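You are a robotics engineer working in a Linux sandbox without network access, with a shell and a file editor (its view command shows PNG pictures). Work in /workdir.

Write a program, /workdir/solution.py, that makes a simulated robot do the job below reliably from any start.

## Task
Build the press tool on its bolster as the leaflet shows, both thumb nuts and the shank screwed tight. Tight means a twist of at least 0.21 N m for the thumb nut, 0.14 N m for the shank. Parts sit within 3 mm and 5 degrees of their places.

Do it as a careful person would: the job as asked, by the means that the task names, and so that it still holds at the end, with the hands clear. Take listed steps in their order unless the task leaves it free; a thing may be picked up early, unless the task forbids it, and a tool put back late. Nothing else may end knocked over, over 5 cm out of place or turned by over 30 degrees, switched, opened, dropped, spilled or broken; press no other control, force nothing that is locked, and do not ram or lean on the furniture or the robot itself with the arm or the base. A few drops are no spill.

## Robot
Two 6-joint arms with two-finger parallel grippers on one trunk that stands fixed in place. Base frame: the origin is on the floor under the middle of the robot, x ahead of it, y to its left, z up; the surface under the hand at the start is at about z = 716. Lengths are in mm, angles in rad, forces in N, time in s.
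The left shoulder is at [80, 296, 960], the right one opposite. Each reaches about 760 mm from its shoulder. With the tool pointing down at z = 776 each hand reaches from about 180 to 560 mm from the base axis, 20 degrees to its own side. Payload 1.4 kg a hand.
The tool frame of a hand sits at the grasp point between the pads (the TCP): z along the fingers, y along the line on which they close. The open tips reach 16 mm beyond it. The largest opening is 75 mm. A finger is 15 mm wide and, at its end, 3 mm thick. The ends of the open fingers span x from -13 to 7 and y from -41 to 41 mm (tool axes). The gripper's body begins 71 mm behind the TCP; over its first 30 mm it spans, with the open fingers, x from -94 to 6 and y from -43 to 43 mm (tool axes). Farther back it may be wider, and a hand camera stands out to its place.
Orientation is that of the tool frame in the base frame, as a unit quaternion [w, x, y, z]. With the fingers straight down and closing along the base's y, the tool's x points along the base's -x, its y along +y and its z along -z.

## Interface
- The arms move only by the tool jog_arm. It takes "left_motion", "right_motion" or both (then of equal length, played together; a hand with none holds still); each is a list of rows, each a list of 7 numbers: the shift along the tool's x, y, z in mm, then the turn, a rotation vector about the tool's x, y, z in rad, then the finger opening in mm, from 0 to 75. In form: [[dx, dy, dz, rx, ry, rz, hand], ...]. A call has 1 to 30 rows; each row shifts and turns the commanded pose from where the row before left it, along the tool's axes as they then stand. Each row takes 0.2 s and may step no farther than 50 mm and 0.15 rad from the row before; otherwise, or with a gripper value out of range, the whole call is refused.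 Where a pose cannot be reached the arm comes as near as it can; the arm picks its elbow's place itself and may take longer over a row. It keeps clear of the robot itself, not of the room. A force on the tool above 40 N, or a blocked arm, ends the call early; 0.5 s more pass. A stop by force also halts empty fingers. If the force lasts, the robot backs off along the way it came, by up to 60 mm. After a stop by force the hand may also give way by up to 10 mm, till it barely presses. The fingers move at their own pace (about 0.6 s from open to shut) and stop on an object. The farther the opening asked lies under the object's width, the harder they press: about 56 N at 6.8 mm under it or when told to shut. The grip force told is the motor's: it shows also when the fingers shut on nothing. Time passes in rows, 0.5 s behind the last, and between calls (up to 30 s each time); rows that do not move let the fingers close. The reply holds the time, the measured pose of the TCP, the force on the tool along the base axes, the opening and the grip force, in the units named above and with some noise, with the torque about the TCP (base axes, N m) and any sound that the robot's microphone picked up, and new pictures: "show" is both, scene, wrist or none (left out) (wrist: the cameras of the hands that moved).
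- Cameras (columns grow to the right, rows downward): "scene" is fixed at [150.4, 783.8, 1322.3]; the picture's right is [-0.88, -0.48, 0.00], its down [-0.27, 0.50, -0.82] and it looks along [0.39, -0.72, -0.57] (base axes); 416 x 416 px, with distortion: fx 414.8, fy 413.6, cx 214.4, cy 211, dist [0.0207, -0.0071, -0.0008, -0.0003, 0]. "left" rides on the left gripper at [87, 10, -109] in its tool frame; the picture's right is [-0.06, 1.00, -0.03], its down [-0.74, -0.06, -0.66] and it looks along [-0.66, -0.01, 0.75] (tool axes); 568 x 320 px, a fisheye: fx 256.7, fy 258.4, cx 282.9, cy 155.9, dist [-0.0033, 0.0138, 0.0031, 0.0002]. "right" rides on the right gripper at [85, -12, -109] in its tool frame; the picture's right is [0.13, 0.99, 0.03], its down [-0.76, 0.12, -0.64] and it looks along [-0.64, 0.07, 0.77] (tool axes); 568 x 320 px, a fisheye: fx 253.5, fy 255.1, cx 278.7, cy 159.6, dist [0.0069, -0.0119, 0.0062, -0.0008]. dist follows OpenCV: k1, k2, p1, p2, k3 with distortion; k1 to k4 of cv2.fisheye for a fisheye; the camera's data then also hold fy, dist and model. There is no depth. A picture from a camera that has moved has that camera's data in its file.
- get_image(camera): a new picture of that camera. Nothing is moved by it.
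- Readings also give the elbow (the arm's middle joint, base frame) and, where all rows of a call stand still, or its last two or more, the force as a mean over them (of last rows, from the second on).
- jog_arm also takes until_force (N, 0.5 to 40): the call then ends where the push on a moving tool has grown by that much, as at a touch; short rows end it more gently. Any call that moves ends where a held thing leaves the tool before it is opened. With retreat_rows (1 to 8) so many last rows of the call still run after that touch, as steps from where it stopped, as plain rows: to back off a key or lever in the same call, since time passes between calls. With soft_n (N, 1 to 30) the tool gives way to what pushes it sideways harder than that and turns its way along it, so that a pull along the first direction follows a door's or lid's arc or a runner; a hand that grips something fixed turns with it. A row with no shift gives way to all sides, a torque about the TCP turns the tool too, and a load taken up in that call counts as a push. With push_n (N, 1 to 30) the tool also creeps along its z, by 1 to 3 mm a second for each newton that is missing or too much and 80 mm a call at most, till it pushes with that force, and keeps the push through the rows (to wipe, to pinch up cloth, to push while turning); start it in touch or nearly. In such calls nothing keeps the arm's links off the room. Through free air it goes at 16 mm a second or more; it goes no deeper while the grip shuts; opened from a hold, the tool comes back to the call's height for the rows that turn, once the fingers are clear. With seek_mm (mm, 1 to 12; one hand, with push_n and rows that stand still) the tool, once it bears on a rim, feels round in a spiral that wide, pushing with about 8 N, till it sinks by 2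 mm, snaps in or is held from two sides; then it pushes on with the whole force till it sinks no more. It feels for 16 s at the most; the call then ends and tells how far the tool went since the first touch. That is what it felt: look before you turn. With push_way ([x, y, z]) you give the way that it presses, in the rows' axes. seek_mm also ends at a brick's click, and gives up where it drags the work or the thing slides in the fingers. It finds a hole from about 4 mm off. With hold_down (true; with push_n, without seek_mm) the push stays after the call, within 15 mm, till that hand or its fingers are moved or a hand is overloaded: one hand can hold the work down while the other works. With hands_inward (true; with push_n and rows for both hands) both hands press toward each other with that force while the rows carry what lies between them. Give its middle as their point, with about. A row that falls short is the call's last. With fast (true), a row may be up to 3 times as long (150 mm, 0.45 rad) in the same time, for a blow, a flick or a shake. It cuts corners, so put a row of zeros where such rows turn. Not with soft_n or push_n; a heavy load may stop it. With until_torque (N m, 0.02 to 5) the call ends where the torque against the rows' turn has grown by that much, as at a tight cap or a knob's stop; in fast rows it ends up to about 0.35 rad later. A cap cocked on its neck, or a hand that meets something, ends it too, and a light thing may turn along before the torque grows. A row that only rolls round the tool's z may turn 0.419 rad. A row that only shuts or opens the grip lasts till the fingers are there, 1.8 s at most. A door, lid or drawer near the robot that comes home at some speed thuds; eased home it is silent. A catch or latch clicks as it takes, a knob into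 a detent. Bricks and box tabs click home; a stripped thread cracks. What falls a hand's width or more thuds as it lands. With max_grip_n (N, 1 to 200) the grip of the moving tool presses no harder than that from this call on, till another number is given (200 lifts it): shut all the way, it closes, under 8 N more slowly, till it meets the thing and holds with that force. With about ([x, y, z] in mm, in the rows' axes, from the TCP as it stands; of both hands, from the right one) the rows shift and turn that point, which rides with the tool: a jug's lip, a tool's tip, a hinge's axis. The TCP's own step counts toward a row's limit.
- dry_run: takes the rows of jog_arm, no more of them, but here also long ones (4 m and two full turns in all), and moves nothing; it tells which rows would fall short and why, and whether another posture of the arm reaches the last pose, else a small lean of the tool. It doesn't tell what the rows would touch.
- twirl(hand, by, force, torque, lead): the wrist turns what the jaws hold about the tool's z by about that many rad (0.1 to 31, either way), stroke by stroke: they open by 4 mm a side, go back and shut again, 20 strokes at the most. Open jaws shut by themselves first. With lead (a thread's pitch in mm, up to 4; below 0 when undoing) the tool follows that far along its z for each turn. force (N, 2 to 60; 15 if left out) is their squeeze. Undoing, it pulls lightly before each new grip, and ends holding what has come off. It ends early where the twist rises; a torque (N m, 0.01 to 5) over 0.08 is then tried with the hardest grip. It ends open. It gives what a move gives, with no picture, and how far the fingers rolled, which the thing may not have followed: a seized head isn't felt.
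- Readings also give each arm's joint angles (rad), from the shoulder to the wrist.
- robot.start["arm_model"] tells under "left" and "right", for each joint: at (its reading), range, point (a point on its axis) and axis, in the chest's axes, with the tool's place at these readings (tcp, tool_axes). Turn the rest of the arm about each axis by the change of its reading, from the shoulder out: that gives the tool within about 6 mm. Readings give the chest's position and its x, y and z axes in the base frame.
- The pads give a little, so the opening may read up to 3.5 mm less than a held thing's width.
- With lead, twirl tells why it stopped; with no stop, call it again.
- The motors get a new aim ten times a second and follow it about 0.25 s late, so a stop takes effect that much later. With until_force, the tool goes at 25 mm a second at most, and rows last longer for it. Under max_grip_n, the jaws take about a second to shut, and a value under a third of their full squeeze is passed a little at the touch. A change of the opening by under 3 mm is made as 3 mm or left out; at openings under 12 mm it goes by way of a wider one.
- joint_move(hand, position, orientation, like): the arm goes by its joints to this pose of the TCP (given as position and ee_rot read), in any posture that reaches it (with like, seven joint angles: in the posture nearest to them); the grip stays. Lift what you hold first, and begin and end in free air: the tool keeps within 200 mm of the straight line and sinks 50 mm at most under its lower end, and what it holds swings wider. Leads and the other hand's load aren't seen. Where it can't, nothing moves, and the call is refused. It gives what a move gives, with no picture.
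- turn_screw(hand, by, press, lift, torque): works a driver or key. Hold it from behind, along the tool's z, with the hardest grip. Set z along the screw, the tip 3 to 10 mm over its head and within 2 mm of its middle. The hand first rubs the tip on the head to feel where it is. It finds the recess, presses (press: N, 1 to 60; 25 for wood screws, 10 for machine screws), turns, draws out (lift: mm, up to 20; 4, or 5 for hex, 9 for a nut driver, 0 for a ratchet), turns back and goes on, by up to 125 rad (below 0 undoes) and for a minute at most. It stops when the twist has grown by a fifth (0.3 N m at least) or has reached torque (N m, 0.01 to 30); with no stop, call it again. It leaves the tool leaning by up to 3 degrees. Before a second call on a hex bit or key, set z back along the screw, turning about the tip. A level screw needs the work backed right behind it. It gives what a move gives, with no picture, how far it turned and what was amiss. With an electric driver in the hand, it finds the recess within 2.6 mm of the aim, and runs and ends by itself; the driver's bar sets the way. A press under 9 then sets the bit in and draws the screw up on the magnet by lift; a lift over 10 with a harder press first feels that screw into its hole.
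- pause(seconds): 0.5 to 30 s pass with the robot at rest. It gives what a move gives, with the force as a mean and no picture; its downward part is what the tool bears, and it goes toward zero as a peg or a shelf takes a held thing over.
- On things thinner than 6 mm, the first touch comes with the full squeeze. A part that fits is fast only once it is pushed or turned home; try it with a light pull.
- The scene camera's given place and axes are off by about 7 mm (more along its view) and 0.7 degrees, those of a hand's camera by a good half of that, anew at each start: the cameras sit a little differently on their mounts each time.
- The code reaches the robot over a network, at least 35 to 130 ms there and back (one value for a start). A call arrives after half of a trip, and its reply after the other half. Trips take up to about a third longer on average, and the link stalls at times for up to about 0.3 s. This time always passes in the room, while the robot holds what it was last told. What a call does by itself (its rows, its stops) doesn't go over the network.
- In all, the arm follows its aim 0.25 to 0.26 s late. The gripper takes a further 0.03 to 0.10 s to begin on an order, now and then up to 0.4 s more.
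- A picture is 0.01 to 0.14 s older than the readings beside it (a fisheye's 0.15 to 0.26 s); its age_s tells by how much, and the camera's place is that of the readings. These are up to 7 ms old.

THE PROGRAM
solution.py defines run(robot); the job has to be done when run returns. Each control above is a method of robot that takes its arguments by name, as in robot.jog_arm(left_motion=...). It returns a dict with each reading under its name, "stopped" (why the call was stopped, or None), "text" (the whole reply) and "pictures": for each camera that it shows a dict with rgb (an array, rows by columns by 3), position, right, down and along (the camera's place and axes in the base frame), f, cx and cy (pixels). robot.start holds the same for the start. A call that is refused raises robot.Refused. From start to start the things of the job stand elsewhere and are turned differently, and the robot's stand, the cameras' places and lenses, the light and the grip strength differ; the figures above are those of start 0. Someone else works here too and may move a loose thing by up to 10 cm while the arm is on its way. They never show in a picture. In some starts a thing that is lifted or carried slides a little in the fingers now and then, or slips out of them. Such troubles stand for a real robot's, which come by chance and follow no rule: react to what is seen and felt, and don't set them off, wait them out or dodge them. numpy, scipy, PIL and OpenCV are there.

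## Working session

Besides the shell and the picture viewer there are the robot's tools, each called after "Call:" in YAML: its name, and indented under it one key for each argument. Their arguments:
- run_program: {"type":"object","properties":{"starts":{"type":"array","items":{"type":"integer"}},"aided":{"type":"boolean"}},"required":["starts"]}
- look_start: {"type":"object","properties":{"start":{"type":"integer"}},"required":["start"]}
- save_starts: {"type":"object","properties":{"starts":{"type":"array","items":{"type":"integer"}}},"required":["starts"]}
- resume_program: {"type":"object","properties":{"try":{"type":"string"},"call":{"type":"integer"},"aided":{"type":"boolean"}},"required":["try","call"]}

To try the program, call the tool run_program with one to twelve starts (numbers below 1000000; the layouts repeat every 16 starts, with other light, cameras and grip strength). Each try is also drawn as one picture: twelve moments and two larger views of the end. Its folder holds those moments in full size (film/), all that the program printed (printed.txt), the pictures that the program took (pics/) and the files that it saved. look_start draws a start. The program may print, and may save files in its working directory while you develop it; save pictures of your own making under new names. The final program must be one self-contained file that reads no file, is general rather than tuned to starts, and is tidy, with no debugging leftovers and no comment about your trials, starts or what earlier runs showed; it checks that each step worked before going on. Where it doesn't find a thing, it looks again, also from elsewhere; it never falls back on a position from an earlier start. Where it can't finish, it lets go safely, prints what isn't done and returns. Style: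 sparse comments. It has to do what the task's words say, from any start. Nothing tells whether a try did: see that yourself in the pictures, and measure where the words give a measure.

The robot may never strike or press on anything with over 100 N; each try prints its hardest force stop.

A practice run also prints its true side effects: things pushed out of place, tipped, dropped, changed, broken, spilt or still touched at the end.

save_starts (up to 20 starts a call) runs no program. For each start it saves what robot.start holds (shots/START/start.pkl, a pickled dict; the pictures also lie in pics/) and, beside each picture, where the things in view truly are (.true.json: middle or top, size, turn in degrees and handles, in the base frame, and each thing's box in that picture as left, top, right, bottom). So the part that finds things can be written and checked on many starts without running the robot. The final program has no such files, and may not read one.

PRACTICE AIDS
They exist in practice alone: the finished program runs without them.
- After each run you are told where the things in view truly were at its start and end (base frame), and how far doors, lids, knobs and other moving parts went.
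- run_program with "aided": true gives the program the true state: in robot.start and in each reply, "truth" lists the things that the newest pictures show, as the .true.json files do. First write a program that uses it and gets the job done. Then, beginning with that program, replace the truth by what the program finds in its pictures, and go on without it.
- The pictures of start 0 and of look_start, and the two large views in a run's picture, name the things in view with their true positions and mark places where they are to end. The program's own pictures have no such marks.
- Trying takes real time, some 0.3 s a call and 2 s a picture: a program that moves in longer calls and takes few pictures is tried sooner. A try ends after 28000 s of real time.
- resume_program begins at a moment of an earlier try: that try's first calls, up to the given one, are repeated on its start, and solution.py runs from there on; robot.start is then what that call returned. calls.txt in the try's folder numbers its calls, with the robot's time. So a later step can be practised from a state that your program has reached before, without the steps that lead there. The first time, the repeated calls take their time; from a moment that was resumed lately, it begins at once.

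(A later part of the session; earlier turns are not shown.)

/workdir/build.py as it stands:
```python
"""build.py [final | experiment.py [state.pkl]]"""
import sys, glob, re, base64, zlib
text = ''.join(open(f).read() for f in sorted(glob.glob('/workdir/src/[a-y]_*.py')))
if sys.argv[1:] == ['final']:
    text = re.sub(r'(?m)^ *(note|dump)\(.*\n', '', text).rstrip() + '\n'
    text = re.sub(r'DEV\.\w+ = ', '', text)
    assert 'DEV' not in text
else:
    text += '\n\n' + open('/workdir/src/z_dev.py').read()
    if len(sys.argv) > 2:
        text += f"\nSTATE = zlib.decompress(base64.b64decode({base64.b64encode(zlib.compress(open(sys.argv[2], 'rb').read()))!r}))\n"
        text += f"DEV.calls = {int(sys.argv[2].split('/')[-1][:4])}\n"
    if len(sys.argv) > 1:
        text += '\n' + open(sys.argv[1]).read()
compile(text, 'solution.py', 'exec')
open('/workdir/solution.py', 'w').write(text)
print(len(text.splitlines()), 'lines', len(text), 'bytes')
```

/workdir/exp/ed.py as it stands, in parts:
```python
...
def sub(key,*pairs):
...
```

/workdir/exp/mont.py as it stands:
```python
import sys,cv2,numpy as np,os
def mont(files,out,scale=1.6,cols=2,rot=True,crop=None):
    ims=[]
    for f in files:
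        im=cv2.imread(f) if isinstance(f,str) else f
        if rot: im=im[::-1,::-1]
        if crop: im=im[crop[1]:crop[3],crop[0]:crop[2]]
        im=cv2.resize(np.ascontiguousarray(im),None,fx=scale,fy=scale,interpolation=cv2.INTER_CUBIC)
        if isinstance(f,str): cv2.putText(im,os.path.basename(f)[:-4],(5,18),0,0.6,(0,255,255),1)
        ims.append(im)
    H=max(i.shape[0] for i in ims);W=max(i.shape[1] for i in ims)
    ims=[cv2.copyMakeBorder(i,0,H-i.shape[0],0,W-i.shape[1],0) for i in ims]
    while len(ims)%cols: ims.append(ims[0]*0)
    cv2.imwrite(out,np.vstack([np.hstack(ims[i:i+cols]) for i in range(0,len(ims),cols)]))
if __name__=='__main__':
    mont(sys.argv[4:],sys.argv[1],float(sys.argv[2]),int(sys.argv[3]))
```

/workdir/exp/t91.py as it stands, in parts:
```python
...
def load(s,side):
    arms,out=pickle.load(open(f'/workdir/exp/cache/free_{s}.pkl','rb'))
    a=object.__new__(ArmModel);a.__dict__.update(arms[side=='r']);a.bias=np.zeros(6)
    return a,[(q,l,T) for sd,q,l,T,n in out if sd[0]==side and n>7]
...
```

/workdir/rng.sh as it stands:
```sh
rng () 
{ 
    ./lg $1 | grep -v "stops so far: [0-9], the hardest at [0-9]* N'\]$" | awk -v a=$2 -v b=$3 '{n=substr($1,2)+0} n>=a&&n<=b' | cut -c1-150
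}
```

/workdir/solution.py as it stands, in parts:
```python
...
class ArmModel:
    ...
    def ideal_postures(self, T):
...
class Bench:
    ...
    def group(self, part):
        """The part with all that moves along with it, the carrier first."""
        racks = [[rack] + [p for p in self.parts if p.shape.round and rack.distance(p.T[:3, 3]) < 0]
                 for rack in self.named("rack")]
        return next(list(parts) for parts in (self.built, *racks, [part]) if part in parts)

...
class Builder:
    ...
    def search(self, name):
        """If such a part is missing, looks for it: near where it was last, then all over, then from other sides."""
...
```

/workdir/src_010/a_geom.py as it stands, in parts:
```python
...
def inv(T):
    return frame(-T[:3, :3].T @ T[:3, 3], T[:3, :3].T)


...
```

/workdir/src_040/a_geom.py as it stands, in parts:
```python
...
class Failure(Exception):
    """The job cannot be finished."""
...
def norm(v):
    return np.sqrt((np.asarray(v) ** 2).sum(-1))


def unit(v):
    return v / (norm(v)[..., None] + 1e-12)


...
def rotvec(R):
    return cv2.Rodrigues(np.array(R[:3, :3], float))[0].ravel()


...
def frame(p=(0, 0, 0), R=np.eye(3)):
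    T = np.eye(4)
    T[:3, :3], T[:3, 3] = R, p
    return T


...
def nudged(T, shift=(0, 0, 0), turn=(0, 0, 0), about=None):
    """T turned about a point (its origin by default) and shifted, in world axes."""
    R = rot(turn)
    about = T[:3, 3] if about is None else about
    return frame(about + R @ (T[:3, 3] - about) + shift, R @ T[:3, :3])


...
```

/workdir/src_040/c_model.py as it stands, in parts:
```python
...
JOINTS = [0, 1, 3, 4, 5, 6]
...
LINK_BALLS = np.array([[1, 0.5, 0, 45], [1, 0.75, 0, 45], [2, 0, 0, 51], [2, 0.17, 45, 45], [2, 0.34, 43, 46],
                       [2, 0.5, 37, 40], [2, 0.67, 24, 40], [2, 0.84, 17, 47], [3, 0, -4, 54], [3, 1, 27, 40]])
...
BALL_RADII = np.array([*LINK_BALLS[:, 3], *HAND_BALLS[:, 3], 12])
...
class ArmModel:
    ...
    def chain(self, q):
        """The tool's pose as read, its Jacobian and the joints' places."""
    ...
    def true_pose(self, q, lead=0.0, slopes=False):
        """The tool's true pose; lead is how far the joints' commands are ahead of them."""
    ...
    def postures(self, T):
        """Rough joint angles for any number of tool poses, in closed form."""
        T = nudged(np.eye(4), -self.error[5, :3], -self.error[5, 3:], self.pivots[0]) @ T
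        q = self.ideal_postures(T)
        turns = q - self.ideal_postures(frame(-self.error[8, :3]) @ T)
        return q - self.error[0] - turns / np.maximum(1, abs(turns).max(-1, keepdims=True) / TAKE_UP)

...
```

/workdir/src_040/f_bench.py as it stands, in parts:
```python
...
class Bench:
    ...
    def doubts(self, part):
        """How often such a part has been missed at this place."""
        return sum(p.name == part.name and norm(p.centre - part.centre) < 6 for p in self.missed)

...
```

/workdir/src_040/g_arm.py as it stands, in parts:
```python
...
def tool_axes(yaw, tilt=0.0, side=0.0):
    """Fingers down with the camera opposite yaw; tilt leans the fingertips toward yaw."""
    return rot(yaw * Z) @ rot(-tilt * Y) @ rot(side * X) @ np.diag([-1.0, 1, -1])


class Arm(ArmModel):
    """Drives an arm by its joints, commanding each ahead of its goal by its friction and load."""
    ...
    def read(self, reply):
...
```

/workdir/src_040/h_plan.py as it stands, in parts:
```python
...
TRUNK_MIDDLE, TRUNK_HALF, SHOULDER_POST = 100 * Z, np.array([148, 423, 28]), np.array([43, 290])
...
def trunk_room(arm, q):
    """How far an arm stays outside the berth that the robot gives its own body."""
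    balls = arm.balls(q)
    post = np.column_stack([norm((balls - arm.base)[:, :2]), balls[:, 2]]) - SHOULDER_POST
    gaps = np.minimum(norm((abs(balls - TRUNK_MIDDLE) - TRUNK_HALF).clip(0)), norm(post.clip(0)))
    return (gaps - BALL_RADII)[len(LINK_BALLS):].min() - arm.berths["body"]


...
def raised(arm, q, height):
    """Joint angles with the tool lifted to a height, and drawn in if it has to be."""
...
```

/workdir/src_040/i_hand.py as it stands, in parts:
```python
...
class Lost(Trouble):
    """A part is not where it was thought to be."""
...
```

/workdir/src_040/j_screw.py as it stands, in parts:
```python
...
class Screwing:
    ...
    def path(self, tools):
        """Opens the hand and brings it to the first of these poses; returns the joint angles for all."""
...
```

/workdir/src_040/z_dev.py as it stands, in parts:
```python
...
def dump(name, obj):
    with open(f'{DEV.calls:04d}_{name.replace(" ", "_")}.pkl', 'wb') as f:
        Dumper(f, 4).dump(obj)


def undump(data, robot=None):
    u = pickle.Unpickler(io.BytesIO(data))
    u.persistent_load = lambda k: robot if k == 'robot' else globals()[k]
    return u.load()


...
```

```bash
cd /workdir && grep -l "robot's body" runs/*/log.txt | head -30; grep -h "robot's body" runs/*/log.txt | cut -c1-220 | head -40; grep -l "body" exp/*.py | head -20
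```

```text
runs/032_start196/log.txt
runs/032_start198/log.txt
runs/032_start202/log.txt
runs/032_start206/log.txt
runs/032_start207/log.txt
runs/034_start223/log.txt
runs/038_start255/log.txt
runs/040_start287/log.txt
[1208 1762] !! jog_arm None ["left hand out of reach, approached as far as the arm can: row 18 (row 18: the arm would meet the robot's body; short by 19.0 mm and 0.0 rad)"]
[694 1029] !! jog_arm None ["left hand out of reach, approached as far as the arm can: row 22 (row 22: the arm would meet the robot's body; short by 7.0 mm and 0.0 rad)"]
[697 1033] !! jog_arm None ["left hand out of reach, approached as far as the arm can: row 3 (row 3: the arm would meet the robot's body; short by 6.0 mm and 0.0 rad)"]
[706 1042] !! jog_arm None ["left hand out of reach, approached as far as the arm can: row 2 (row 2: the arm would meet the robot's body; short by 4.0 mm and 0.0 rad)"]
[709 1047] !! jog_arm None ["left hand out of reach, approached as far as the arm can: row 6 (row 6: the arm would meet the robot's body; short by 5.0 mm and 0.0 rad)"]
[712 1051] !! jog_arm None ["left hand out of reach, approached as far as the arm can: row 5 (row 5: the arm would meet the robot's body; short by 4.0 mm and 0.0 rad)"]
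[715 1056] !! jog_arm None ["left hand out of reach, approached as far as the arm can: row 5 (row 5: the arm would meet the robot's body; short by 7.0 mm and 0.0 rad)"]
[718 1060] !! jog_arm None ["left hand out of reach, approached as far as the arm can: row 5 (row 5: the arm would meet the robot's body; short by 18.0 mm and 0.017 rad)"]
[721 1064] !! jog_arm None ["left hand out of reach, approached as far as the arm can: row 3 (row 3: the arm would meet the robot's body; short by 5.0 mm and 0.0 rad)"]
[724 1068] !! jog_arm None ["left hand out of reach, approached as far as the arm can: row 5 (row 5: the arm would meet the robot's body; short by 25.0 mm and 0.035 rad)"]
[727 1072] !! jog_arm None ["left hand out of reach, approached as far as the arm can: row 3 (row 3: the arm would meet the robot's body; short by 6.0 mm and 0.0 rad)"]
[730 1077] !! jog_arm None ["left hand out of reach, approached as far as the arm can: row 5 (row 5: the arm would meet the robot's body; short by 6.0 mm and 0.0 rad)"]
[733 1081] !! jog_arm None ["left hand out of reach, approached as far as the arm can: row 5 (row 5: the arm would meet the robot's body; short by 5.0 mm and 0.0 rad)"]
[736 1086] !! jog_arm None ["left hand out of reach, approached as far as the arm can: row 5 (row 5: the arm would meet the robot's body; short by 4.0 mm and 0.0 rad)"]
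[739 1090] !! jog_arm None ["left hand out of reach, approached as far as the arm can: row 5 (row 5: the arm would meet the robot's body; short by 7.0 mm and 0.0 rad)"]
[1393 2113] !! jog_arm None ["right hand out of reach, approached as far as the arm can: row 14 (row 14: the arm would meet the robot's body; short by 17.0 mm and 0.0 rad)"]
[1396 2117] !! jog_arm None ["right hand out of reach, approached as far as the arm can: row 3 (row 3: the arm would meet the robot's body; short by 26.0 mm and 0.017 rad)"]
[1399 2121] !! jog_arm None ["right hand out of reach, approached as far as the arm can: row 3 (row 3: the arm would meet the robot's body; short by 23.0 mm and 0.0 rad)"]
[1402 2124] !! jog_arm None ["right hand out of reach, approached as far as the arm can: row 3 (row 3: the arm would meet the robot's body; short by 25.0 mm and 0.017 rad)"]
[1405 2128] !! jog_arm None ["right hand out of reach, approached as far as the arm can: row 3 (row 3: the arm would meet the robot's body; short by 27.0 mm and 0.035 rad)"]
[1409 2132] !! jog_arm None ["right hand out of reach, approached as far as the arm can: row 3 (row 3: the arm would meet the robot's body; short by 36.0 mm and 0.017 rad)"]
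[1413 2135] !! jog_arm None ["right hand out of reach, approached as far as the arm can: row 1 (row 1: the arm would meet the robot's body; short by 4.0 mm and 0.017 rad)"]
[1417 2138] !! jog_arm None ["right hand out of reach, approached as far as the arm can: row 1 (row 1: the arm would meet the robot's body; short by 4.0 mm and 0.035 rad)"]
[1421 2142] !! jog_arm None ["right hand out of reach, approached as far as the arm can: row 1 (row 1: the arm would meet the robot's body; short by 6.0 mm and 0.035 rad)"]
[1425 2146] !! jog_arm None ["right hand out of reach, approached as far as the arm can: row 3 (row 3: the arm would meet the robot's body; short by 28.0 mm and 0.017 rad)"]
[1428 2149] !! jog_arm None ["right hand out of reach, approached as far as the arm can: row 3 (row 3: the arm would meet the robot's body; short by 25.0 mm and 0.017 rad)"]
[1431 2153] !! jog_arm None ["right hand out of reach, approached as far as the arm can: row 3 (row 3: the arm would meet the robot's body; short by 29.0 mm and 0.017 rad)"]
[1434 2157] !! jog_arm None ["right hand out of reach, approached as far as the arm can: row 3 (row 3: the arm would meet the robot's body; short by 25.0 mm and 0.017 rad)"]
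[1437 2160] !! jog_arm None ["right hand out of reach, approached as far as the arm can: row 1 (row 1: the arm would meet the robot's body; short by 5.0 mm and 0.017 rad)"]
[215 331] !! jog_arm None ["left hand out of reach, approached as far as the arm can: row 1 (row 1: the arm would meet the robot's body; short by 6.0 mm and 0.035 rad)"]
[221 338] !! jog_arm None ["left hand out of reach, approached as far as the arm can: row 1 (row 1: the arm would meet the robot's body; short by 11.0 mm and 0.017 rad)"]
[705 1034] !! jog_arm None ["left hand out of reach, approached as far as the arm can: row 4 (row 4: the arm would meet the robot's body; short by 6.0 mm and 0.0 rad)", 'stops so far: 1']
[712 1043] !! jog_arm None ["left hand out of reach, approached as far as the arm can: row 4 (row 4: the arm would meet the robot's body; short by 6.0 mm and 0.0 rad)", 'stops so far: 1']
[719 1053] !! jog_arm None ["left hand out of reach, approached as far as the arm can: row 4 (row 4: the arm would meet the robot's body; short by 6.0 mm and 0.0 rad)", 'stops so far: 1']
[726 1062] !! jog_arm None ["left hand out of reach, approached as far as the arm can: row 4 (row 4: the arm would meet the robot's body; short by 6.0 mm and 0.0 rad)", 'stops so far: 1']
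[733 1072] !! jog_arm None ["left hand out of reach, approached as far as the arm can: row 3 (row 3: the arm would meet the robot's body; short by 3.0 mm and 0.0 rad)", 'stops so far: 1']
[740 1082] !! jog_arm None ["left hand out of reach, approached as far as the arm can: row 4 (row 4: the arm would meet the robot's body; short by 6.0 mm and 0.0 rad)", 'stops so far: 1']
[748 1091] !! jog_arm None ["left hand out of reach, approached as far as the arm can: row 3 (row 3: the arm would meet the robot's body; short by 3.0 mm and 0.0 rad)", 'stops so far: 1']
[755 1101] !! jog_arm None ["left hand out of reach, approached as far as the arm can: row 3 (row 3: the arm would meet the robot's body; short by 4.0 mm and 0.0 rad)", 'stops so far: 1']
[763 1111] !! jog_arm None ["left hand out of reach, approached as far as the arm can: row 4 (row 4: the arm would meet the robot's body; short by 6.0 mm and 0.0 rad)", 'stops so far: 1']
exp/e84.py
exp/e85.py
exp/lint.py
exp/t103.py
exp/t104.py
exp/t106.py
exp/t109.py
exp/t110.py
exp/t117.py
exp/t20.py
exp/t23.py
exp/t49.py
exp/t52.py
exp/t80.py
exp/v1.py
exp/v3.py
exp/v4.py
exp/x.py
```

```bash
cd /workdir/exp && cat > t118.py <<'EOF'
from off import *
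for run in sorted(glob.glob('/workdir/runs/0[34][0-9]_start*')):
    log=open(run+'/log.txt').read() if os.path.exists(run+'/log.txt') else ''
    if "robot's body" not in log or not os.path.exists(run+'/replies.pkl'): continue
    R=pickle.load(open(run+'/replies.pkl','rb'))
    f=sorted(glob.glob(run+'/*_state_*.pkl'))[-1]
    b=undump(open(f,'rb').read())
    k=0
    for n,name,kw,o in R:
        if "robot's body" in o['text']:
            arm=b.arms[0] if 'left_motion' in kw else b.arms[1]
            arm.berths={'body':0,'other arm':45}
            q=np.array(o[arm.side+'_joint angles'])[JOINTS]
            balls=arm.balls(q)
            post = np.column_stack([norm((balls - arm.base)[:, :2]), balls[:, 2]]) - SHOULDER_POST
            g1=norm((abs(balls - TRUNK_MIDDLE) - TRUNK_HALF).clip(0))-BALL_RADII; g2=norm(post.clip(0))-BALL_RADII
            print(run[-12:],n,arm.side[0],q,arm.chain(q)[0][:3,3].round(),'trunk',g1[10:].argmin(),g1[10:].min().round(),balls[10+g1[10:].argmin()].round(),'post',g2[10:].argmin(),g2[10:].min().round(),'links',g1[3:10].min().round(),g2[3:10].min().round())
            k+=1
            if k>2: break
EOF
export OMP_NUM_THREADS=1; python t118.py; sed -n 150,170p ../src/c_model.py
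```

```text
032_start196 1208 l [0.35 0.12 2.58 0.08 1.6  0.11] [298. 214.  65.] trunk 10 28.0 [185. 247. 142.] post 10 81.0 links 151.0 111.0
032_start198 694 l [-0.2   0.06  2.64  0.06  1.58  0.03] [300. 348.  69.] trunk 10 18.0 [175. 338. 141.] post 10 66.0 links 150.0 96.0
032_start198 697 l [-0.21  0.16  2.65 -0.07  1.57  0.02] [306. 351.  50.] trunk 10 19.0 [179. 342. 121.] post 10 72.0 links 135.0 99.0
032_start198 706 l [-0.21  0.22  2.67 -0.17  1.57  0.01] [308. 353.  38.] trunk 10 21.0 [181. 344. 106.] post 10 73.0 links 123.0 97.0
032_start202 1393 r [1.09 0.13 2.32 0.25 2.3  0.94] [286. -46. 141.] trunk 10 14.0 [144. -51. 154.] post 10 207.0 links 168.0 166.0
032_start202 1396 r [1.09 0.15 2.31 0.21 2.3  0.93] [291. -37. 141.] trunk 10 12.0 [148. -43. 152.] post 10 217.0 links 167.0 169.0
032_start202 1399 r [1.09 0.13 2.33 0.21 2.3  0.93] [288. -43. 139.] trunk 10 11.0 [145. -48. 151.] post 10 211.0 links 165.0 164.0
032_start206 215 l [0.38 0.14 2.75 0.31 1.92 1.68] [222. 252.  35.] trunk 10 19.0 [179. 123. 117.] post 4 88.0 links 113.0 76.0
032_start206 221 l [0.38 0.14 2.75 0.33 1.92 1.68] [220. 253.  35.] trunk 10 17.0 [177. 123. 117.] post 4 86.0 links 113.0 76.0
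032_start207 705 l [-0.43  0.27  2.5   0.28  1.59  0.11] [253. 387.  45.] trunk 10 18.0 [163. 344. 154.] post 10 57.0 links 146.0 134.0
032_start207 712 l [-0.43  0.27  2.5   0.28  1.59  0.11] [256. 390.  45.] trunk 10 19.0 [165. 345. 154.] post 10 59.0 links 146.0 135.0
032_start207 719 l [-0.43  0.27  2.5   0.28  1.59  0.11] [256. 387.  46.] trunk 10 19.0 [165. 345. 154.] post 10 59.0 links 147.0 135.0
034_start223 743 l [-0.15  0.    2.38  1.07  1.46  0.39] [185. 283. 154.] trunk 8 31.0 [181. 281. 143.] post 10 35.0 links 205.0 147.0
038_start255 738 l [ 0.3   0.03  2.35  1.1   1.64 -0.19] [183. 283. 157.] trunk 8 31.0 [179. 286. 146.] post 10 36.0 links 203.0 155.0
040_start287 809 l [ 0.3   0.03  2.37  1.06  1.64 -0.19] [182. 283. 150.] trunk 8 27.0 [178. 285. 139.] post 10 31.0 links 198.0 151.0
040_start287 812 l [ 0.2   0.19  2.3   1.1   1.6  -0.04] [181. 283. 143.] trunk 8 23.0 [175. 284. 133.] post 10 37.0 links 201.0 171.0
040_start287 815 l [-0.06  0.27  2.25  1.17  1.48  0.2 ] [184. 283. 148.] trunk 8 25.0 [177. 281. 138.] post 10 50.0 links 206.0 183.0

    def hand(self, gap):
        return [solid.at(frame(side * gap / 2 * Y)) for side in (1, -1) for solid in FINGERS[side]] + self.housing

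    def balls(self, q):
        """Centres of the balls that cover the arm, as the robot reads it."""
        T, _, pivots = self.chain(q)
        links = LINK_BALLS[:, 0].astype(int)
        along = pivots[links + 1] - pivots[links]
        outward = unit(cross(along, cross(Z, pivots[1] - pivots[0])))
        return np.vstack([pivots[links] + LINK_BALLS[:, 1:2] * along + LINK_BALLS[:, 2:3] * outward,
                          carry(T, HAND_BALLS[:, :3]), carry(T @ self.mount, [3, 2, -16])])

    def fit_mount(self, pictures):
        """Corrects the camera's place and colour cast by the fingers in (picture, opening) pairs."""
        def outline(gap, guess, x):
            ends = [(FINGER_OUTLINE + (gap + 0.4 + x[6]) / 2 * Y) * [1, side, 1] for side in (1, -1)]
            lines = [segment(a, b, 2.2) for e in ends for a, b in list(zip(e, e[1:]))[0 if gap > 30 else 2:]]
            points, tangents = (np.vstack(column) for column in zip(*lines))
            return carry(nudged(np.eye(4), guess + x[:3], x[3:6], self.mount[:3, 3]), points), tangents
```

```bash
cd /workdir
cat src/f_bench.py
```

```text
# ---------------------------------------------------------------- what is on the bench

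CELL = 3.0
CELLS = np.dstack(np.meshgrid(np.arange(90, 870, CELL), np.arange(-690, 690, CELL), [0], indexing="ij"))
ON_BENCH = [2, 2, 0, 0, 0, 0.06]
ANYHOW = [2, 2, 2, 0.08, 0.08, 0.08]
LEANS = [(0, 0), (1, 0), (0.5, 0.2), (0.5, -0.2), (0.9, 0.4), (0.9, -0.4)]  # share of a ledge's height, and slope
LYING_TURNS = np.add.outer([0, np.pi], np.linspace(-0.5, 0.5, 11)).ravel()
LEAFLET_LEAN = 0.44


def cells_of(points):
    return tuple(((points - CELLS[0, 0])[..., :2] / CELL).round().astype(int).clip(0, np.array(CELLS.shape[:2]) - 1).T)


def poll(shots, colour, points):
    """The share of the pictures that show a colour at each point."""
    votes, voices = 0.0, 0.03
    for shot in shots:
        pixels, rays = shot.pixels(points), shot.eye - points
        seen = shot.sample(pixels, shot.open_pixels).clip(0, 1) * (norm(rays) < 620)
        weight = seen * abs(rays[..., 2]) * 250 ** 2 / norm(rays) ** 3
        votes, voices = votes + weight * shot.shows(colour, pixels), voices + weight
    return (votes / voices).astype(np.float32)


def best_yaws(yaws, merit):
    """For each cell, the highest merit over the yaws, and the yaw that has it."""
    best, chosen = -np.inf, 0.0
    for yaw in yaws:
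        merits = merit(yaw)
        best, chosen = np.maximum(merits, best), np.where(merits > best, yaw, chosen)
    return best, chosen


def likeness(part, shots, yaws, ground=CELLS):
    """For each cell, how far the colours suggest that the part lies there, and at which of the yaws."""
    def merit(yaw):
        inner, outer = part.coloured(around @ rot(yaw * Z))[0], abs(shadow.distance(around @ rot(yaw * Z)) - 11) < 4
        return cv2.filter2D(votes, -1, inner / max(inner.sum(), 1) - outer / outer.sum())

    steps = np.arange(-int(norm(part.skin[:, :2]).max() / CELL) - 5, 0) * CELL
    steps = np.concatenate([steps, [0], -steps[::-1]])
    around = corners(steps, steps, [0]).reshape(len(steps), -1, 3)
    votes = poll(shots, part.cue, ground + part.coloured(around)[1] * Z)
    shadow = Solid(np.vstack([part.solids[0].points * [1, 1, 0] + z * Z for z in (-1, 1)]))
    return best_yaws(yaws, merit)


def peaks(heights, count, least):
    heights = blur(heights.astype(np.float32), 0.6)
    rows, cols = np.nonzero((heights == cv2.dilate(heights, np.ones((9, 9)))) & (heights > least))
    return sorted(zip(rows, cols), key=lambda cell: -heights[cell])[:count]


def nearest_views(shots, point, count=6):
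    framing = [shot for shot in shots if shot.sees(point + 15 * spokes(4)).any() and norm(shot.eye - point) < 620]
    return sorted(framing, key=lambda shot: norm(shot.eye - point))[:count]


class Bench:
    """The knots, the leaflet and the parts, as far as they are known."""

    def __init__(self, shots):
        self.marks = calibrate(shots)
        self.parts, self.built, self.missed = [], [], []
        self.resize(0.97)
        self.leaflet = self.find_leaflet(shots)
        patches = ndimage.label(ndimage.binary_opening(poll(shots, "wood", CELLS) > 0.5, np.ones((7, 7))))[0]
        wood = cv2.findNonZero((patches == 1 + np.bincount(patches.ravel())[1:].argmax()).astype(np.uint8))
        top = cv2.fillConvexPoly(np.zeros(patches.shape, np.uint8), cv2.convexHull(wood), 1)
        self.margin = ndimage.distance_transform_edt(top) * CELL
        plates = [part for name in list(KINDS)[:5] for _, part in self.candidates(name, shots)[:1]]
        fits = [fit_pose([part], nearest_views(shots, part.centre, 8), [], ON_BENCH + [0.04],
                         reaches=(4, 3, 2, 1.5, 1.5)) for part in plates]
        self.resize(self.size * (1 + np.median([x[6] for x, share in fits if share > 0.7] or [0])))

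    def resize(self, size):
        self.size = size
        self.shapes = {name: Shape(kind, size) for name, kind in KINDS.items()}

    def new(self, name, T):
        return Part(name, self.shapes[name], T)

    def named(self, name):
        return [part for part in self.parts if part.name == name]

    def missing(self):
        return [name for name, kind in KINDS.items() if len(self.named(name)) < kind.count]

    def only(self, parts):
        bench = copy.copy(self)
        bench.parts = parts
        return bench

    def loose(self, part):
        return self.group(part)[0].name not in ("bolster", "rack")

    def forget(self, part):
        self.parts.remove(part)
        self.missed.append(part)

    def doubts(self, part):
        """How often such a part has been missed at this place."""
        return sum(p.name == part.name and norm(p.centre - part.centre) < 6 for p in self.missed)

    def find_leaflet(self, shots):
        """A wedge behind the straight edge where bench wood meets leaning paper."""
        paper, wood = poll(shots, "grey", CELLS), poll(shots, "wood", CELLS)
        shape = Shape(Kind(1, "grey", [(40, 330, 0, 2)], [], []), 1.0).solids[0]
        steps = np.arange(-60, 61) * CELL
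        around = corners(steps, steps, [1]).reshape(len(steps), -1, 3)
        best = -1.0, None
        for yaw in np.arange(-0.6, 0.6, 0.025):
            behind, before = (shape.distance(around @ rot(yaw * Z) + d * X) < 0 for d in (-20, 20))
            merit = (cv2.filter2D(paper - wood, -1, behind / behind.sum(), borderType=cv2.BORDER_CONSTANT)
                     + cv2.filter2D(wood, -1, before / before.sum(), borderType=cv2.BORDER_CONSTANT)
                     - CELLS[..., 0] / 2000)
            if merit.max() > best[0]:
                best = merit.max(), frame(CELLS.reshape(-1, 3)[merit.argmax()], rot(yaw * Z))
        face = best[1] @ frame(R=rot(LEAFLET_LEAN * Y))
        across = np.arange(-360, 361, CELL)
        strip = carry(face, corners([0], across, range(6, 40, 3))).reshape(len(across), -1, 3)
        gain = np.cumsum((poll(shots, "grey", strip) - poll(shots, "wood", strip) * 0.7 - 0.1).mean(1))
        ends = across[gain[across < -165].argmin()] - 8, across[across > 165][gain[across > 165].argmax()] + 8
        return Solid(np.vstack([carry(face, corners([-3], ends, (0, 340))), carry(best[1], corners([190], ends, [0]))]))

    def evidence(self, part, views):
        """How surely pictures show the part where it is thought to be; None if it is out of sight."""
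        others = [p for p in self.parts if p is not part]
        grid = corners(*(np.linspace(a.min(), a.max(), 12)[1:-1] for a in part.solids[0].points.T[:2]), [0])
        on_top, level = part.coloured(grid)
        spots, votes = grid[on_top] + level * Z, []
        for view in views:
            seen = view.sees(spots, [solid for p in others for solid in p.solids])
            if seen.sum() > 0.4 * len(seen):
                votes.append(view.shows(part.colour, view.pixels(spots[seen])[None]).mean())
        return best_shift([part], views, others, 0)[0] * min(1.0, 0.3 + np.mean(votes)) if votes else None

    def settle(self, parts, views, radius, turns=(0,), ledge=0.0):
        """Moves parts as one to where they show best, within radius, by one of the turns, and maybe onto a ledge."""
        others, centre = [p for p in self.parts if p not in parts], parts[0].solids[0].centre
        steps = 32 * np.arange(-(radius // 32), radius // 32 + 1)
        motions = [nudged(np.eye(4), jump, turn * Z, centre)
                   @ nudged(np.eye(4), lift * ledge * Z, slope * cross(Z, parts[0].T[:3, 2]), centre)
                   for jump in corners(steps, steps, [0]) for turn in turns
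                   for lift, slope in (LEANS if ledge else LEANS[:1])]
        tried = [best_shift([p.at(motion @ p.T) for p in parts], views, others, min(radius, 16)) for motion in motions]
        ranked = [frame(tried[k][1]) @ motions[k] for k in np.argsort([-merit for merit, _ in tried])]
        move_all(parts, next((m for m in ranked if not ledge or self.vacant(parts[0].at(m @ parts[0].T))), ranked[0]))
        return fit_pose(parts, views, others, ANYHOW if ledge else ON_BENCH, frame(parts[0].centre))[1]

    def group(self, part):
        """The part with all that moves along with it, the carrier first."""
        racks = [[rack] + [p for p in self.parts if p.shape.round and rack.distance(p.T[:3, 3]) < 0]
                 for rack in self.named("rack")]
        return next(list(parts) for parts in (self.built, *racks, [part]) if part in parts)

    def align(self, shot, parts, spread):
        """Moves the shot so that it shows the parts where they are thought to be; returns how well they fit."""
        before = parts[0].T
        _, share = DEV.fit = fit_pose(parts, [shot], self.parts, spread)
        motion = before @ inv(parts[0].T)
        move_all(parts, motion)
        if share > 0.4:
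            shot.move(motion)
        note("  align", len(parts), DEV.fit[0][:6] * [1, 1, 1, 1e3, 1e3, 1e3], share)
        return share

    def register(self, shot, slack=1.0):
        """Finds where a picture was taken from, by the knots and the parts around."""
        few = locate(shot, self.marks, slack) < 6
        note("  look", few, shot.wobble * [1, 1, 1, 1e3, 1e3, 1e3])
        near = [p for p in self.parts if (few or not p.shape.round) and p not in (shot.arm.held, shot.arm.partner.held)
                and norm(p.centre - shot.eye) < 400 and shot.sees(p.skin).mean() > 0.15]
        near.sort(key=lambda p: norm(p.centre - shot.tool[:3, 3]))
        firm = [p for p in near if not p.shape.round or p in self.built]
        if firm and few:
            (here, _), (there, shift) = (best_shift(near, [shot], self.parts, radius, 1, 40) for radius in (0, 14))
            if there > max(0.25, here + 0.1):
                note("!! coarse", here, there, shift)
                shot.move(frame(-shift))
        if firm:
            self.align(shot, firm, WOBBLE * (2.5 if few else 1))
        return shot

    def ground(self):
        """The cells, raised onto the plates and the rack."""
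        ground = CELLS.copy()
        for block in (part.solids[0] for part in self.parts if not part.shape.round):
            under = block.distance(CELLS + block.centre[2] * Z) < 0
            ground[under, 2] = ground[under, 2].clip(block.points[:, 2].max())
        return ground

    def holes(self, shape):
        """(rack, pose against it, depth) for the rack's empty holes in which such a part can stand."""
        for rack in self.named("rack") * shape.round:
            for x, y, diameter, floor, top in rack.shape.bores:
                *_, width, _, length = shape.rounds[-1]
                depth = min(length, top - floor)
                pose = frame([x, y, top - depth])
                spot = (rack.T @ pose)[:2, 3]
                if 1 < diameter - width < 3 and all(norm(p.centre[:2] - spot) > 15 for p in self.parts):
                    yield rack, pose, depth

    def candidates(self, name, shots, any_face=False, area=True):
        """(evidence, part) for the places in an area of cells where such a part may lie, the likeliest first."""
        shape, ground, found = self.shapes[name], self.ground(), []
        for face, odds in zip((1, 0, 2) if name == "shank" else (0, 1, 2), (1.0, 0.9, 0.8)[:3 if any_face else 1]):
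            rest = shape.rests[face]
            on_end = abs(rest[2, 2]) > 0.9
            yaws = [0.0] if shape.round and on_end else np.arange(0, np.pi * (2 - on_end), 0.2 if shape.round else 0.06)
            turns = [0] if len(yaws) == 1 else [-0.03, 0, 0.03] if on_end else LYING_TURNS
            heights, chosen = likeness(self.new(name, rest), shots, yaws, ground if shape.round else CELLS)
            heights *= np.minimum(1, self.margin / 18) * area
            for cell in peaks(heights, 5 + 7 * (len(yaws) == 1), 0.15):
                part = self.new(name, frame(CELLS[cell], rot(chosen[cell] * Z)) @ rest)
                views = nearest_views(shots, part.centre)
                ledge = ground[..., 2][cells_of(part.skin)].max() * shape.round
                if views and self.vacant(part.at(nudged(part.T, ledge * Z)), 6):
                    self.settle([part], views, 6, turns, ledge)
                    weight = (1 if on_end else heights[cell] / heights.max()) * odds * 0.7 ** self.doubts(part)
                    found.append((weight * (self.evidence(part, views) or 0.0), part))
        places = [(rack.T @ pose, 2.5) for rack, pose, _ in self.holes(shape) if any_face]
        for T, weight in places + [(p.T, 1.5) for p in self.missed[-1:] if p.name == name and p.skin[:, 2].min() > 2]:
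            part = self.new(name, T)
            views = nearest_views(shots, part.centre)
            fit_pose([part], views, self.parts, [0.7, 0.7, 0, 0.03, 0.03, 0])
            found.append((weight * 0.7 ** self.doubts(part) * (self.evidence(part, views) or 0.0), part))
        return sorted(found, key=lambda entry: -entry[0])

    def vacant(self, part, overlap=2.5):
        hosts = [rack for rack, pose, _ in self.holes(part.shape) if norm(offset(rack.T @ pose, part.T)[:3]) < 4]
        hosts += self.built * self.doubts(part)
        return (self.leaflet.distance(part.centre) > 0
                and all(part.gap_to(p) > -overlap for p in self.parts if p not in hosts))

    def find_rack(self, shots):
        """The rack shows by the bright tops of the pins that stand in it."""
        slots = [(name, np.array([x, -RACK_ROW, RACK_FLOOR]) * self.size) for name, x in RACK_SLOTS]
        tops = {name: cv2.dilate(likeness(self.new(name, frame(p * Z)), shots, [0.0])[0], np.ones((3, 3)))
                for name, p in slots[1:3]}
        heights, chosen = best_yaws(np.arange(0, 2 * np.pi, 0.04), lambda yaw: sum(
            np.roll(tops[name].clip(0, 0.6), -(rot(yaw * Z) @ p / CELL).round().astype(int)[:2], (0, 1))
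            for name, p in slots))
        for cell in peaks(heights * (self.margin > 35), 12, 0.5):
            T = frame(CELLS[cell], rot(chosen[cell] * Z))
            parts = [self.new("rack", T)] + [self.new(name, T @ frame(p)) for name, p in slots]
            if self.settle(parts, nearest_views(shots, T[:3, 3] + 40 * Z, 8), 6, (-0.04, 0, 0.04)) > 0.55:
                self.parts += parts
                return

    def find(self, shots, least, any_face, area=True):
        """Adds the missing parts for which the shots give at least this much evidence."""
        if "rack" in self.missing():
            self.find_rack(shots)
        for large in (True, False):
            views = [shot.without(self.parts) for shot in shots]
            found = [entry for name in self.missing() if name != "rack" and self.shapes[name].round != large
                     for entry in self.candidates(name, views, any_face, area)]
            for evidence, part in sorted(found, key=lambda entry: -entry[0]):
                note("cand", part.name, round(evidence, 2), part.centre.round(), evidence > least and part.name in self.missing() and self.vacant(part), self.vacant(part))
                if evidence > least and part.name in self.missing() and self.vacant(part):
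                    self.parts.append(part)
```

```bash
cd /workdir && cat exp/t52.py; . ./rng.sh; rng 038_start255 735 745 | cut -c1-260; grep -n "TROUBLE\|!! jog" runs/040_start274/log.txt runs/040_start285/log.txt runs/040_start280/log.txt runs/040_start277/log.txt runs/040_start272/log.txt | cut -c1-260
```

```text
# kinematic walk through the job: routes, lookouts
from t20 import *
S={}
def follow(self,path,rest=0,**k):
    for a,b in zip([self.q,*path],path):
        for q in np.linspace(a,b,2+int(abs(b-a).max()/0.1))[1:]:
            S['body']=min(S['body'],trunk_room(self,q));S['arm']=min(S['arm'],apart(self,q,self.partner.q))
        S['len']+=abs(b-a).max()
    self.q=path[-1].copy();self.command=self.q.copy()
Arm.follow=follow;Arm.sync=lambda s:None;Arm.reach=lambda s,*a,**k:0
off.look=lambda *a,**k:None
def go(bench,arm,T,tag):
    try: travel(bench,arm,T)
    except Trouble: S['out'].append('NOWAY-'+tag);arm.q=arm.solve(T);arm.command=arm.q.copy()
for s in map(int,sys.argv[1:]):
    arms,bench=fake(s);t=time.time();S.update(body=99,arm=99,len=0,out=[]);out=S['out'];L.clear()
    for step in STEPS:
        for x in step.places:
            goal=goal_of(bench,step,x);n=step.name[:3]+step.name[-1]
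            part=min([p for p in bench.named(step.name) if p not in bench.built],key=lambda p:norm(p.T[:3,3]-goal.T[:3,3]))
            for legs in range(5):
                stops=next(filter(None,next_moves(bench,arms,part,goal)),None)
                if not stops: out.append('FAIL-'+n);break
                a,b=stops;w=a.arm;p=a.part;p.put(a.seat.T)
                try: make_room(bench,w)
                except Trouble: out.append('NOROOM-'+n);w.partner.q=w.partner.postures(w.partner.parking)
                w.opening=a.opening;T=p.T@a.tool
                go(bench,w,nudged(T,(14+max(0,p.solids[0].points[:,2].max()-carry(T,TIP*Z)[2]))*Z),'pick'+n)
                w.follow([w.solve(T)]);w.opening=0;w.gap=p.shape.width;w.held=p;w.grasp=inv(a.tool)
                withdraw(w,30);top=max(b.seat.mouths,default=0)+14+p.shape.sag
                w.grasp=inv(b.tool)
                go(bench,w,nudged(b.seat.T,top*Z)@b.tool,'put'+n);p.put(nudged(b.seat.T,top*Z))
                if b.seat.mouths:
                    post=lookout(bench,w.partner,p,[w.q,w.postures(b.seat.T@b.tool)])
                    if post is None: out.append('NOLOOK-'+n)
                    else:
                        if L[-1][2]>2.4: out.append(f'look{n}{L[-1][2]:.1f}')
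                        w.partner.opening=0;go(bench,w.partner,post,'look'+n);w.partner.gap=0
                w.follow([w.solve(nudged(b.seat.T,b.lift*Z)@b.tool)]);p.put(b.seat.T);w.gap=w.opening=min(b.opening,w.gap+12)
                cov=p.skin[:,2].max()-carry(w.pose,TIP*Z)[2];w.held=None;w.grasp=np.eye(4);withdraw(w,14+max(0,cov))
                if S['body']<-2 or S['arm']<-5: out.append(f"{n}:b{S['body']:.0f}a{S['arm']:.0f}");S.update(body=99,arm=99)
                if b.seat is goal: break
            if legs: out.append(f'{n}x{legs+1}')
            part.put(goal.T);bench.built.append(part)
            if step.thread:
                try:
                    C=Screwing(bench,arms,part,goal,step.thread);make_room(bench,C.arm);C.arm.opening=C.opening;go(bench,C.arm,C.pose(C.tools[0],40),'screw'+n)
                except (Failure,Trouble): out.append('[NOSCREW]')
                part.put(goal.T@frame(-step.thread.length*Z))
    print(s%16,round(time.time()-t),'s len',round(S['len']),'lined',sum(l[0]=='  lined up' for l in L),*out,flush=True)
[736 1095] lined up 96.11
[737 1095] look 21 [0.1 -0.2 -0.1 -1.1 0.3 -2.1]
[737 1095] align 1 [0.2 0.1 0 0.2 0.5 -0.1] 0.93
[737 1095] reach 0 [0.7 -0.8 0.1] [0.2 0 0.1] 0.55
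[738 1096] !! jog_arm None ["left hand out of reach, approached as far as the arm can: row 3 (row 3: the arm would meet the robot's body; short by 5.0
[738 1096] TROUBLE the left arm was stopped: out of reach 
[740 1099] PLAN thick punch [183.3 283.1 22.8]
[740 1099] way 7.24 [(array([183., 283., 0]), np.int64(0), -24, np.float64(0.68)), (array([382., 365., 4]), np.int64(0), -24, np.float64(0.84)), (arra
[740 1099] route 100.00 11.82 6.73
[740 1099] route 120.00 31.82 20.77
[743 1107] look 8 [-0.2 -0.1 0 -0.6 0.1 -1.2]
[743 1107] was [183.3 283.1 22.8]
[743 1107] confirm [0.4 0.3 0] 0.39 0.27
[743 1107] reach 0 [3.3 -0.2 -6.4] [0 -0.4 -0.3] 1.91
[744 1109] trim [2 19 0 -31 0 -4] left [1 -6 0 2 0 -2]
[744 1109] reach 1 [1.1 0 0.7] [0.1 0 -0.2] 0.54
[745 1110] reach 0 [-0.3 0.5 -6.9] [0 0.3 -0.2] 6.91
runs/040_start274/log.txt:1:[1 3] !! jog_arm None ['heard: thud']
runs/040_start274/log.txt:1159:[654 986] TROUBLE the spacer is not where it was 
runs/040_start274/log.txt:1914:[1068 1550] TROUBLE the pillar is not where it was 
runs/040_start274/log.txt:2390:[1335 1939] TROUBLE the spring is not where it was 
runs/040_start274/log.txt:2893:[1602 2317] !! jog_arm stopped in row 7 (left hand): the held thing left the tool; the commanded pose is now the measured one ['stopped in row 7 (left hand): the held thing left the tool; the commanded pose is now the measured on
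runs/040_start274/log.txt:2894:[1602 2317] TROUBLE the left arm was stopped: stopped in row 7 (left hand): the held thing left the tool; the commanded pose is now the measured one 
runs/040_start274/log.txt:3776:[2028 2949] !! jog_arm None ["left hand out of reach, approached as far as the arm can: row 1 (row 1: the arm can't take that pose from this posture; short by 0.0 mm and 0.052 rad)"]
runs/040_start274/log.txt:3777:[2028 2949] TROUBLE the left arm was stopped: out of reach 
runs/040_start285/log.txt:884:[456 662] TROUBLE the spring is not where it was 
runs/040_start285/log.txt:1143:[594 870] !! jog_arm stopped in row 5 (right hand): the held thing left the tool; the commanded pose is now the measured one ['stopped in row 5 (right hand): the held thing left the tool; the commanded pose is now the measured on
runs/040_start285/log.txt:1144:[594 870] TROUBLE the right arm was stopped: stopped in row 5 (right hand): the held thing left the tool; the commanded pose is now the measured one 
runs/040_start280/log.txt:2303:[1178 1798] TROUBLE the thumb nut is not where it was 
runs/040_start277/log.txt:275:[165 263] TROUBLE the die plate is not where it was 
runs/040_start272/log.txt:1011:[518 738] TROUBLE the spring is not where it was 
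```

```bash
cd /workdir/exp && cat > e91.py <<'EOF'
from ed import sub
sub('h', '''    return (gaps - BALL_RADII)[len(LINK_BALLS):].min() - arm.berths["body"]''',
'''    return (gaps - BALL_RADII.clip(15))[len(LINK_BALLS):].min() - arm.berths["body"]''',
'def raised(arm, q, height):…    return up.clip(', '''def raised(arm, q, height):
    """Joint angles with the tool lifted to a height, and drawn in or taken round the trunk if it has to be."""
    T = arm.true_pose(q)
    shift = max(0.0, height - T[2, 3]) * Z
    for _ in range(30):
        up = q + arm.postures(nudged(T, shift)) - arm.postures(T)
        if up[2] < min(q[2], 0.6) - 0.01:
            shift += 5 * unit((arm.base - T[:3, 3]) * [1, 1, 0])
        elif -1 < shift[0] < shift[2] / 2 - 10 and trunk_room(arm, up) < 0:
            shift += 3 * X
        else:
            break
''')
sub('g', '''        self.berths = {"other arm": 45, "body": 25}''', '''        self.berths = dict(BERTHS)''',
'''RUN_UP = 0.013
''', '''RUN_UP = 0.013
BERTHS = {"other arm": 45, "body": 25}
''')
sub('k', '''            if not stops:
                raise Failure(f"no hand can bring the {part.name} to its place")
''', '''            if not stops:
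                for arm in self.arms:
                    arm.berths.update(BERTHS)
                raise Lost(part) if bench.doubts(part) < 2 else Failure(f"no hand can fetch the {part.name}")
''')
EOF
python e91.py; grep -n "^X, Y, Z" ../src/a_geom.py; grep -n "class Failure\|class Trouble" -A2 ../src/*.py | head; grep -l "^\[1 [0-9]*\] !! jog_arm None \['heard: thud" ../runs/0[34]*/log.txt; export OMP_NUM_THREADS=1; timeout 560 ./par.sh t52.py 240 241 227 244 245 246 231 248 233 250 235 252 237 238 255 2>&1 | cut -c1-250
```

```text
19:X, Y, Z = np.eye(3)
../src/a_geom.py:22:class Trouble(Exception):
../src/a_geom.py-23-    """A move did not work out, but may on another try."""
../src/a_geom.py-24-
--
../src/a_geom.py:26:class Failure(Exception):
../src/a_geom.py-27-    """The job cannot be finished."""
../src/a_geom.py-28-
../runs/030_start98/log.txt
../runs/036_start18/log.txt
../runs/036_start34/log.txt
../runs/038_start242/log.txt
../runs/040_start274/log.txt
0 46 s len 163 lined 18 lookdiee2.4 lookspar2.8 lookspar2.7 strex2 lookthih3.1
1 51 s len 141 lined 10 lookdiee2.6 lookspar2.6 lookspar2.7 lookstre2.7 lookbush2.6 lookpune2.7 lookheae2.7 lookthut2.6
3 45 s len 142 lined 11 lookdiee2.6 lookspar3.5 lookspar3.1 lookstre2.5 looksprg2.7 lookbush2.5
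4 40 s len 157 lined 15 lookdiee2.6 lookspar2.4 lookspar3.4 lookstre2.6 pilrx2 punex2 thihx2 heaex2 shakx2
5 48 s len 157 lined 12 lookdiee3.3 lookspar2.9 lookspar2.7 lookstre3.3 lookpune2.7 lookheae2.7 lookthut2.5 lookthut2.6
6 37 s len 157 lined 17 lookspar2.5 lookbush2.4 lookthih2.7 lookthut3.2 shakx2
7 52 s len 163 lined 10 lookspar3.4 lookspar3.4 lookstre2.9 lookpilr4.7 lookbush2.7 lookpune2.5 thihx2 lookheae2.5 lookthut2.4 shakx2
8 36 s len 166 lined 11 lookdowl2.7 lookdowl2.6 lookdiee2.7 lookspar3.6 lookspar3.6 lookstre2.6 lookpilr2.4 lookpilr5.2 looksprg2.6 looksprg3.0 lookbush3.3 lookpune2.6 punex2 lookthih3.1 heaex2 lookthut3.0 lookshak3.0
9 47 s len 155 lined 14 lookdiee2.4 lookspar3.3 lookpilr4.6 lookbush2.5 lookheae2.6 lookthut2.5 shakx2
10 45 s len 156 lined 14 lookdiee2.7 lookspar3.6 lookspar3.0 lookstre2.7 lookbush3.0 lookpune2.7 lookheae2.7 shakx2
11 43 s len 145 lined 13 lookspar3.2 lookspar3.4 lookpilr2.9 lookthut2.5 lookthut2.6
12 41 s len 165 lined 18 dieex2 lookspar2.6 strex2 lookbush2.5 punex2 thihx2 heaex2 lookthut3.1
13 46 s len 164 lined 17 lookdiee2.6 dieex2 lookspar2.5 lookspar2.9 lookstre2.9 lookbush2.7 lookpune2.4 lookthih2.9 lookheae2.8 lookthut2.8 shakx2
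14 48 s len 155 lined 13 lookdowl2.4 lookdiee3.2 lookspar3.5 lookpilr2.8 lookpilr3.1 lookpune2.6 thihx2 lookheae2.7 lookthut2.6 lookthut2.5
15 55 s len 163 lined 10 lookdiee2.8 lookspar2.5 thih:b-8a2 thihx2 lookheae2.5 lookthut3.2 shakx2
```

```bash
cd /workdir/exp && grep -l "dry_run" *.py; cat > x41.py <<'EOF'
def experiment(robot):
    import re
    arm = Arm(robot, "left")
    out = []
    T0 = arm.chain(arm.q)[0]
    for y, (yaw, tilt), z in itertools.product((120, 283, 400), ((0, -0.31), (0, -0.6), (1.2, -0.2)), range(30, 240, 20)):
        poses = [T0, frame([300, y, 240], tool_axes(yaw, tilt))] + [frame([x, y, z], tool_axes(yaw, tilt)) for x in [300, *range(240, 128, -4)]]
        rows = [[*D[:3, 3], *rotvec(D), 40.0] for D in (inv(a) @ b for a, b in zip(poses, poses[1:]))]
        text = robot._r.dry_run(left_motion=[[float(v) for v in r] for r in rows])["text"]
        out.append((y, yaw, tilt, z, poses, text))
    pickle.dump(out, open('dry.pkl', 'wb'))
    dump("arm", arm)
EOF
cd .. && python build.py exp/x41.py
```

```text
e1.py
e36.py
2602 lines 133704 bytes
```

Call:
run_program:
  starts: [15]
  aided: true

```text
start 15: the program ran to its end; ended at 6 s after 99 calls; force stops 0; side effects: none; picture: runs/041_start15/film.png
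truly, at the start (base frame, mm): guide pillar middle [439.0, 413.0, 764.0], turned -127.0 degrees; long dowel middle [434.0, 314.0, 745.0], turned -81.0 degrees; brass spacer middle [546.0, 321.0, 718.0], turned -140.0 degrees; pillar spring middle [339.0, 595.0, 734.0], turned -68.0 degrees; bronze guide bush middle [205.0, 583.0, 725.0], turned -14.0 degrees; guide pillar middle [436.0, 363.0, 764.0], turned -42.0 degrees; long dowel middle [432.0, 264.0, 745.0], turned 31.0 degrees; brass spacer middle [273.0, -22.0, 718.0], turned -116.0 degrees; pillar spring middle [257.0, 388.0, 734.0], turned -72.0 degrees; bronze guide bush middle [200.0, 394.0, 725.0], turned -133.0 degrees; die plate middle [260.0, 77.0, 720.0], turned 129.0 degrees; stripper plate middle [361.0, -137.0, 718.0], turned -8.0 degrees; punch plate middle [501.0, -177.0, 736.0], turned 54.0 degrees; thin punch middle [249.0, 199.0, 736.0], turned -171.0 degrees; thick punch middle [185.0, 283.0, 736.0], turned -44.0 degrees; thin punch middle [469.0, 577.0, 736.0], turned 125.0 degrees
truly, at the end (base frame, mm): guide pillar middle [439.0, 413.0, 764.0], turned -127.0 degrees; long dowel middle [434.0, 314.0, 745.0], turned -81.0 degrees; brass spacer middle [546.0, 321.0, 718.0], turned -140.0 degrees; pillar spring middle [339.0, 595.0, 734.0], turned -68.0 degrees; bronze guide bush middle [205.0, 583.0, 725.0], turned -14.0 degrees; guide pillar middle [436.0, 363.0, 764.0], turned -42.0 degrees; long dowel middle [432.0, 264.0, 745.0], turned 31.0 degrees; brass spacer middle [273.0, -22.0, 718.0], turned -116.0 degrees; pillar spring middle [257.0, 388.0, 734.0], turned -72.0 degrees; bronze guide bush middle [200.0, 394.0, 725.0], turned -133.0 degrees; die plate middle [260.0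, 77.0, 720.0], turned 129.0 degrees; stripper plate middle [361.0, -137.0, 718.0], turned -8.0 degrees; punch plate middle [501.0, -177.0, 736.0], turned 54.0 degrees; thin punch middle [249.0, 199.0, 736.0], turned -171.0 degrees; thick punch middle [185.0, 283.0, 736.0], turned -44.0 degrees; thin punch middle [469.0, 577.0, 736.0], turned 125.0 degrees
```

```bash
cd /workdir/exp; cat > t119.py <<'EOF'
from off import *
import re
D=pickle.load(open('/workdir/runs/041_start15/dry.pkl','rb'))
arm=undump(open(glob.glob('/workdir/runs/041_start15/*arm.pkl')[0],'rb').read())
print(D[5][5][:500])
last=None
for y,yaw,tilt,z,poses,text in D:
    if (y,yaw,tilt)!=last: print('\n',(y,yaw,tilt),end=' ');last=(y,yaw,tilt)
    m=re.search(r"rows? (\d+)[^:]*: ([^;)]*)",text)
    if not m: print(f'z{z}:-',end=' ');continue
    k=int(m.group(1));T=poses[k]
    print(f"z{z}:{T[0,3]:.0f}{'B' if 'body' in m.group(2) else 'r'}({trunk_room(arm,arm.ideal_postures(T)):.0f})",end=' ')
EOF
export OMP_NUM_THREADS=1; python t119.py
```

```text
left hand would fall short: row 1, 2, 3, 4, 5, 6, 7, 8, 9, 10, 11, 12, 13, 14, 15, 16, 17, 18, 19, 20, 21, 22, 23, 24, 25, 26, 27, 28, 29, 30 (row 1: the arm would meet the other arm; short by 7.0 mm and 0.017 rad; no clear posture reaches the last pose from here)

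 (120, 0, -0.31) z30:300r(139) z50:300r(139) z70:300r(139) z90:300r(139) z110:300r(139) z130:300r(139) z150:300r(139) z170:300r(139) z190:300r(139) z210:300r(139) z230:300r(139) 
 (120, 0, -0.6) z30:300r(137) z50:300r(137) z70:300r(137) z90:300r(137) z110:300r(137) z130:300r(137) z150:300r(137) z170:300r(137) z190:300r(137) z210:300r(137) z230:300r(137) 
 (120, 1.2, -0.2) z30:216B(10) z50:216B(13) z70:216B(14) z90:212B(16) z110:208B(19) z130:200B(11) z150:200B(12) z170:- z190:- z210:- z230:- 
 (283, 0, -0.31) z30:152B(-34) z50:160B(-26) z70:176B(-13) z90:180B(-13) z110:180B(-13) z130:180B(-13) z150:176B(-14) z170:164B(-14) z190:152B(-0) z210:140B(-6) z230:- 
 (283, 0, -0.6) z30:300r(137) z50:300r(137) z70:300r(137) z90:300r(137) z110:300r(137) z130:300r(137) z150:300r(137) z170:300r(137) z190:300r(137) z210:300r(137) z230:300r(137) 
 (283, 1.2, -0.2) z30:216B(10) z50:216B(13) z70:216B(14) z90:212B(16) z110:208B(19) z130:200B(11) z150:200B(12) z170:176B(1) z190:176B(17) z210:172B(15) z230:164B(7) 
 (400, 0, -0.31) z30:152B(-17) z50:156B(-20) z70:164B(-23) z90:168B(-25) z110:168B(-25) z130:168B(-25) z150:168B(-21) z170:- z190:- z210:- z230:- 
 (400, 0, -0.6) z30:300r(137) z50:300r(137) z70:300r(137) z90:300r(137) z110:300r(137) z130:300r(137) z150:300r(137) z170:300r(137) z190:300r(137) z210:300r(137) z230:300r(137) 
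 (400, 1.2, -0.2) z30:216B(10) z50:216B(13) z70:216B(14) z90:212B(16) z110:208B(19) z130:200B(11) z150:200B(12) z170:132B(-15) z190:- z210:- z230:- 
```

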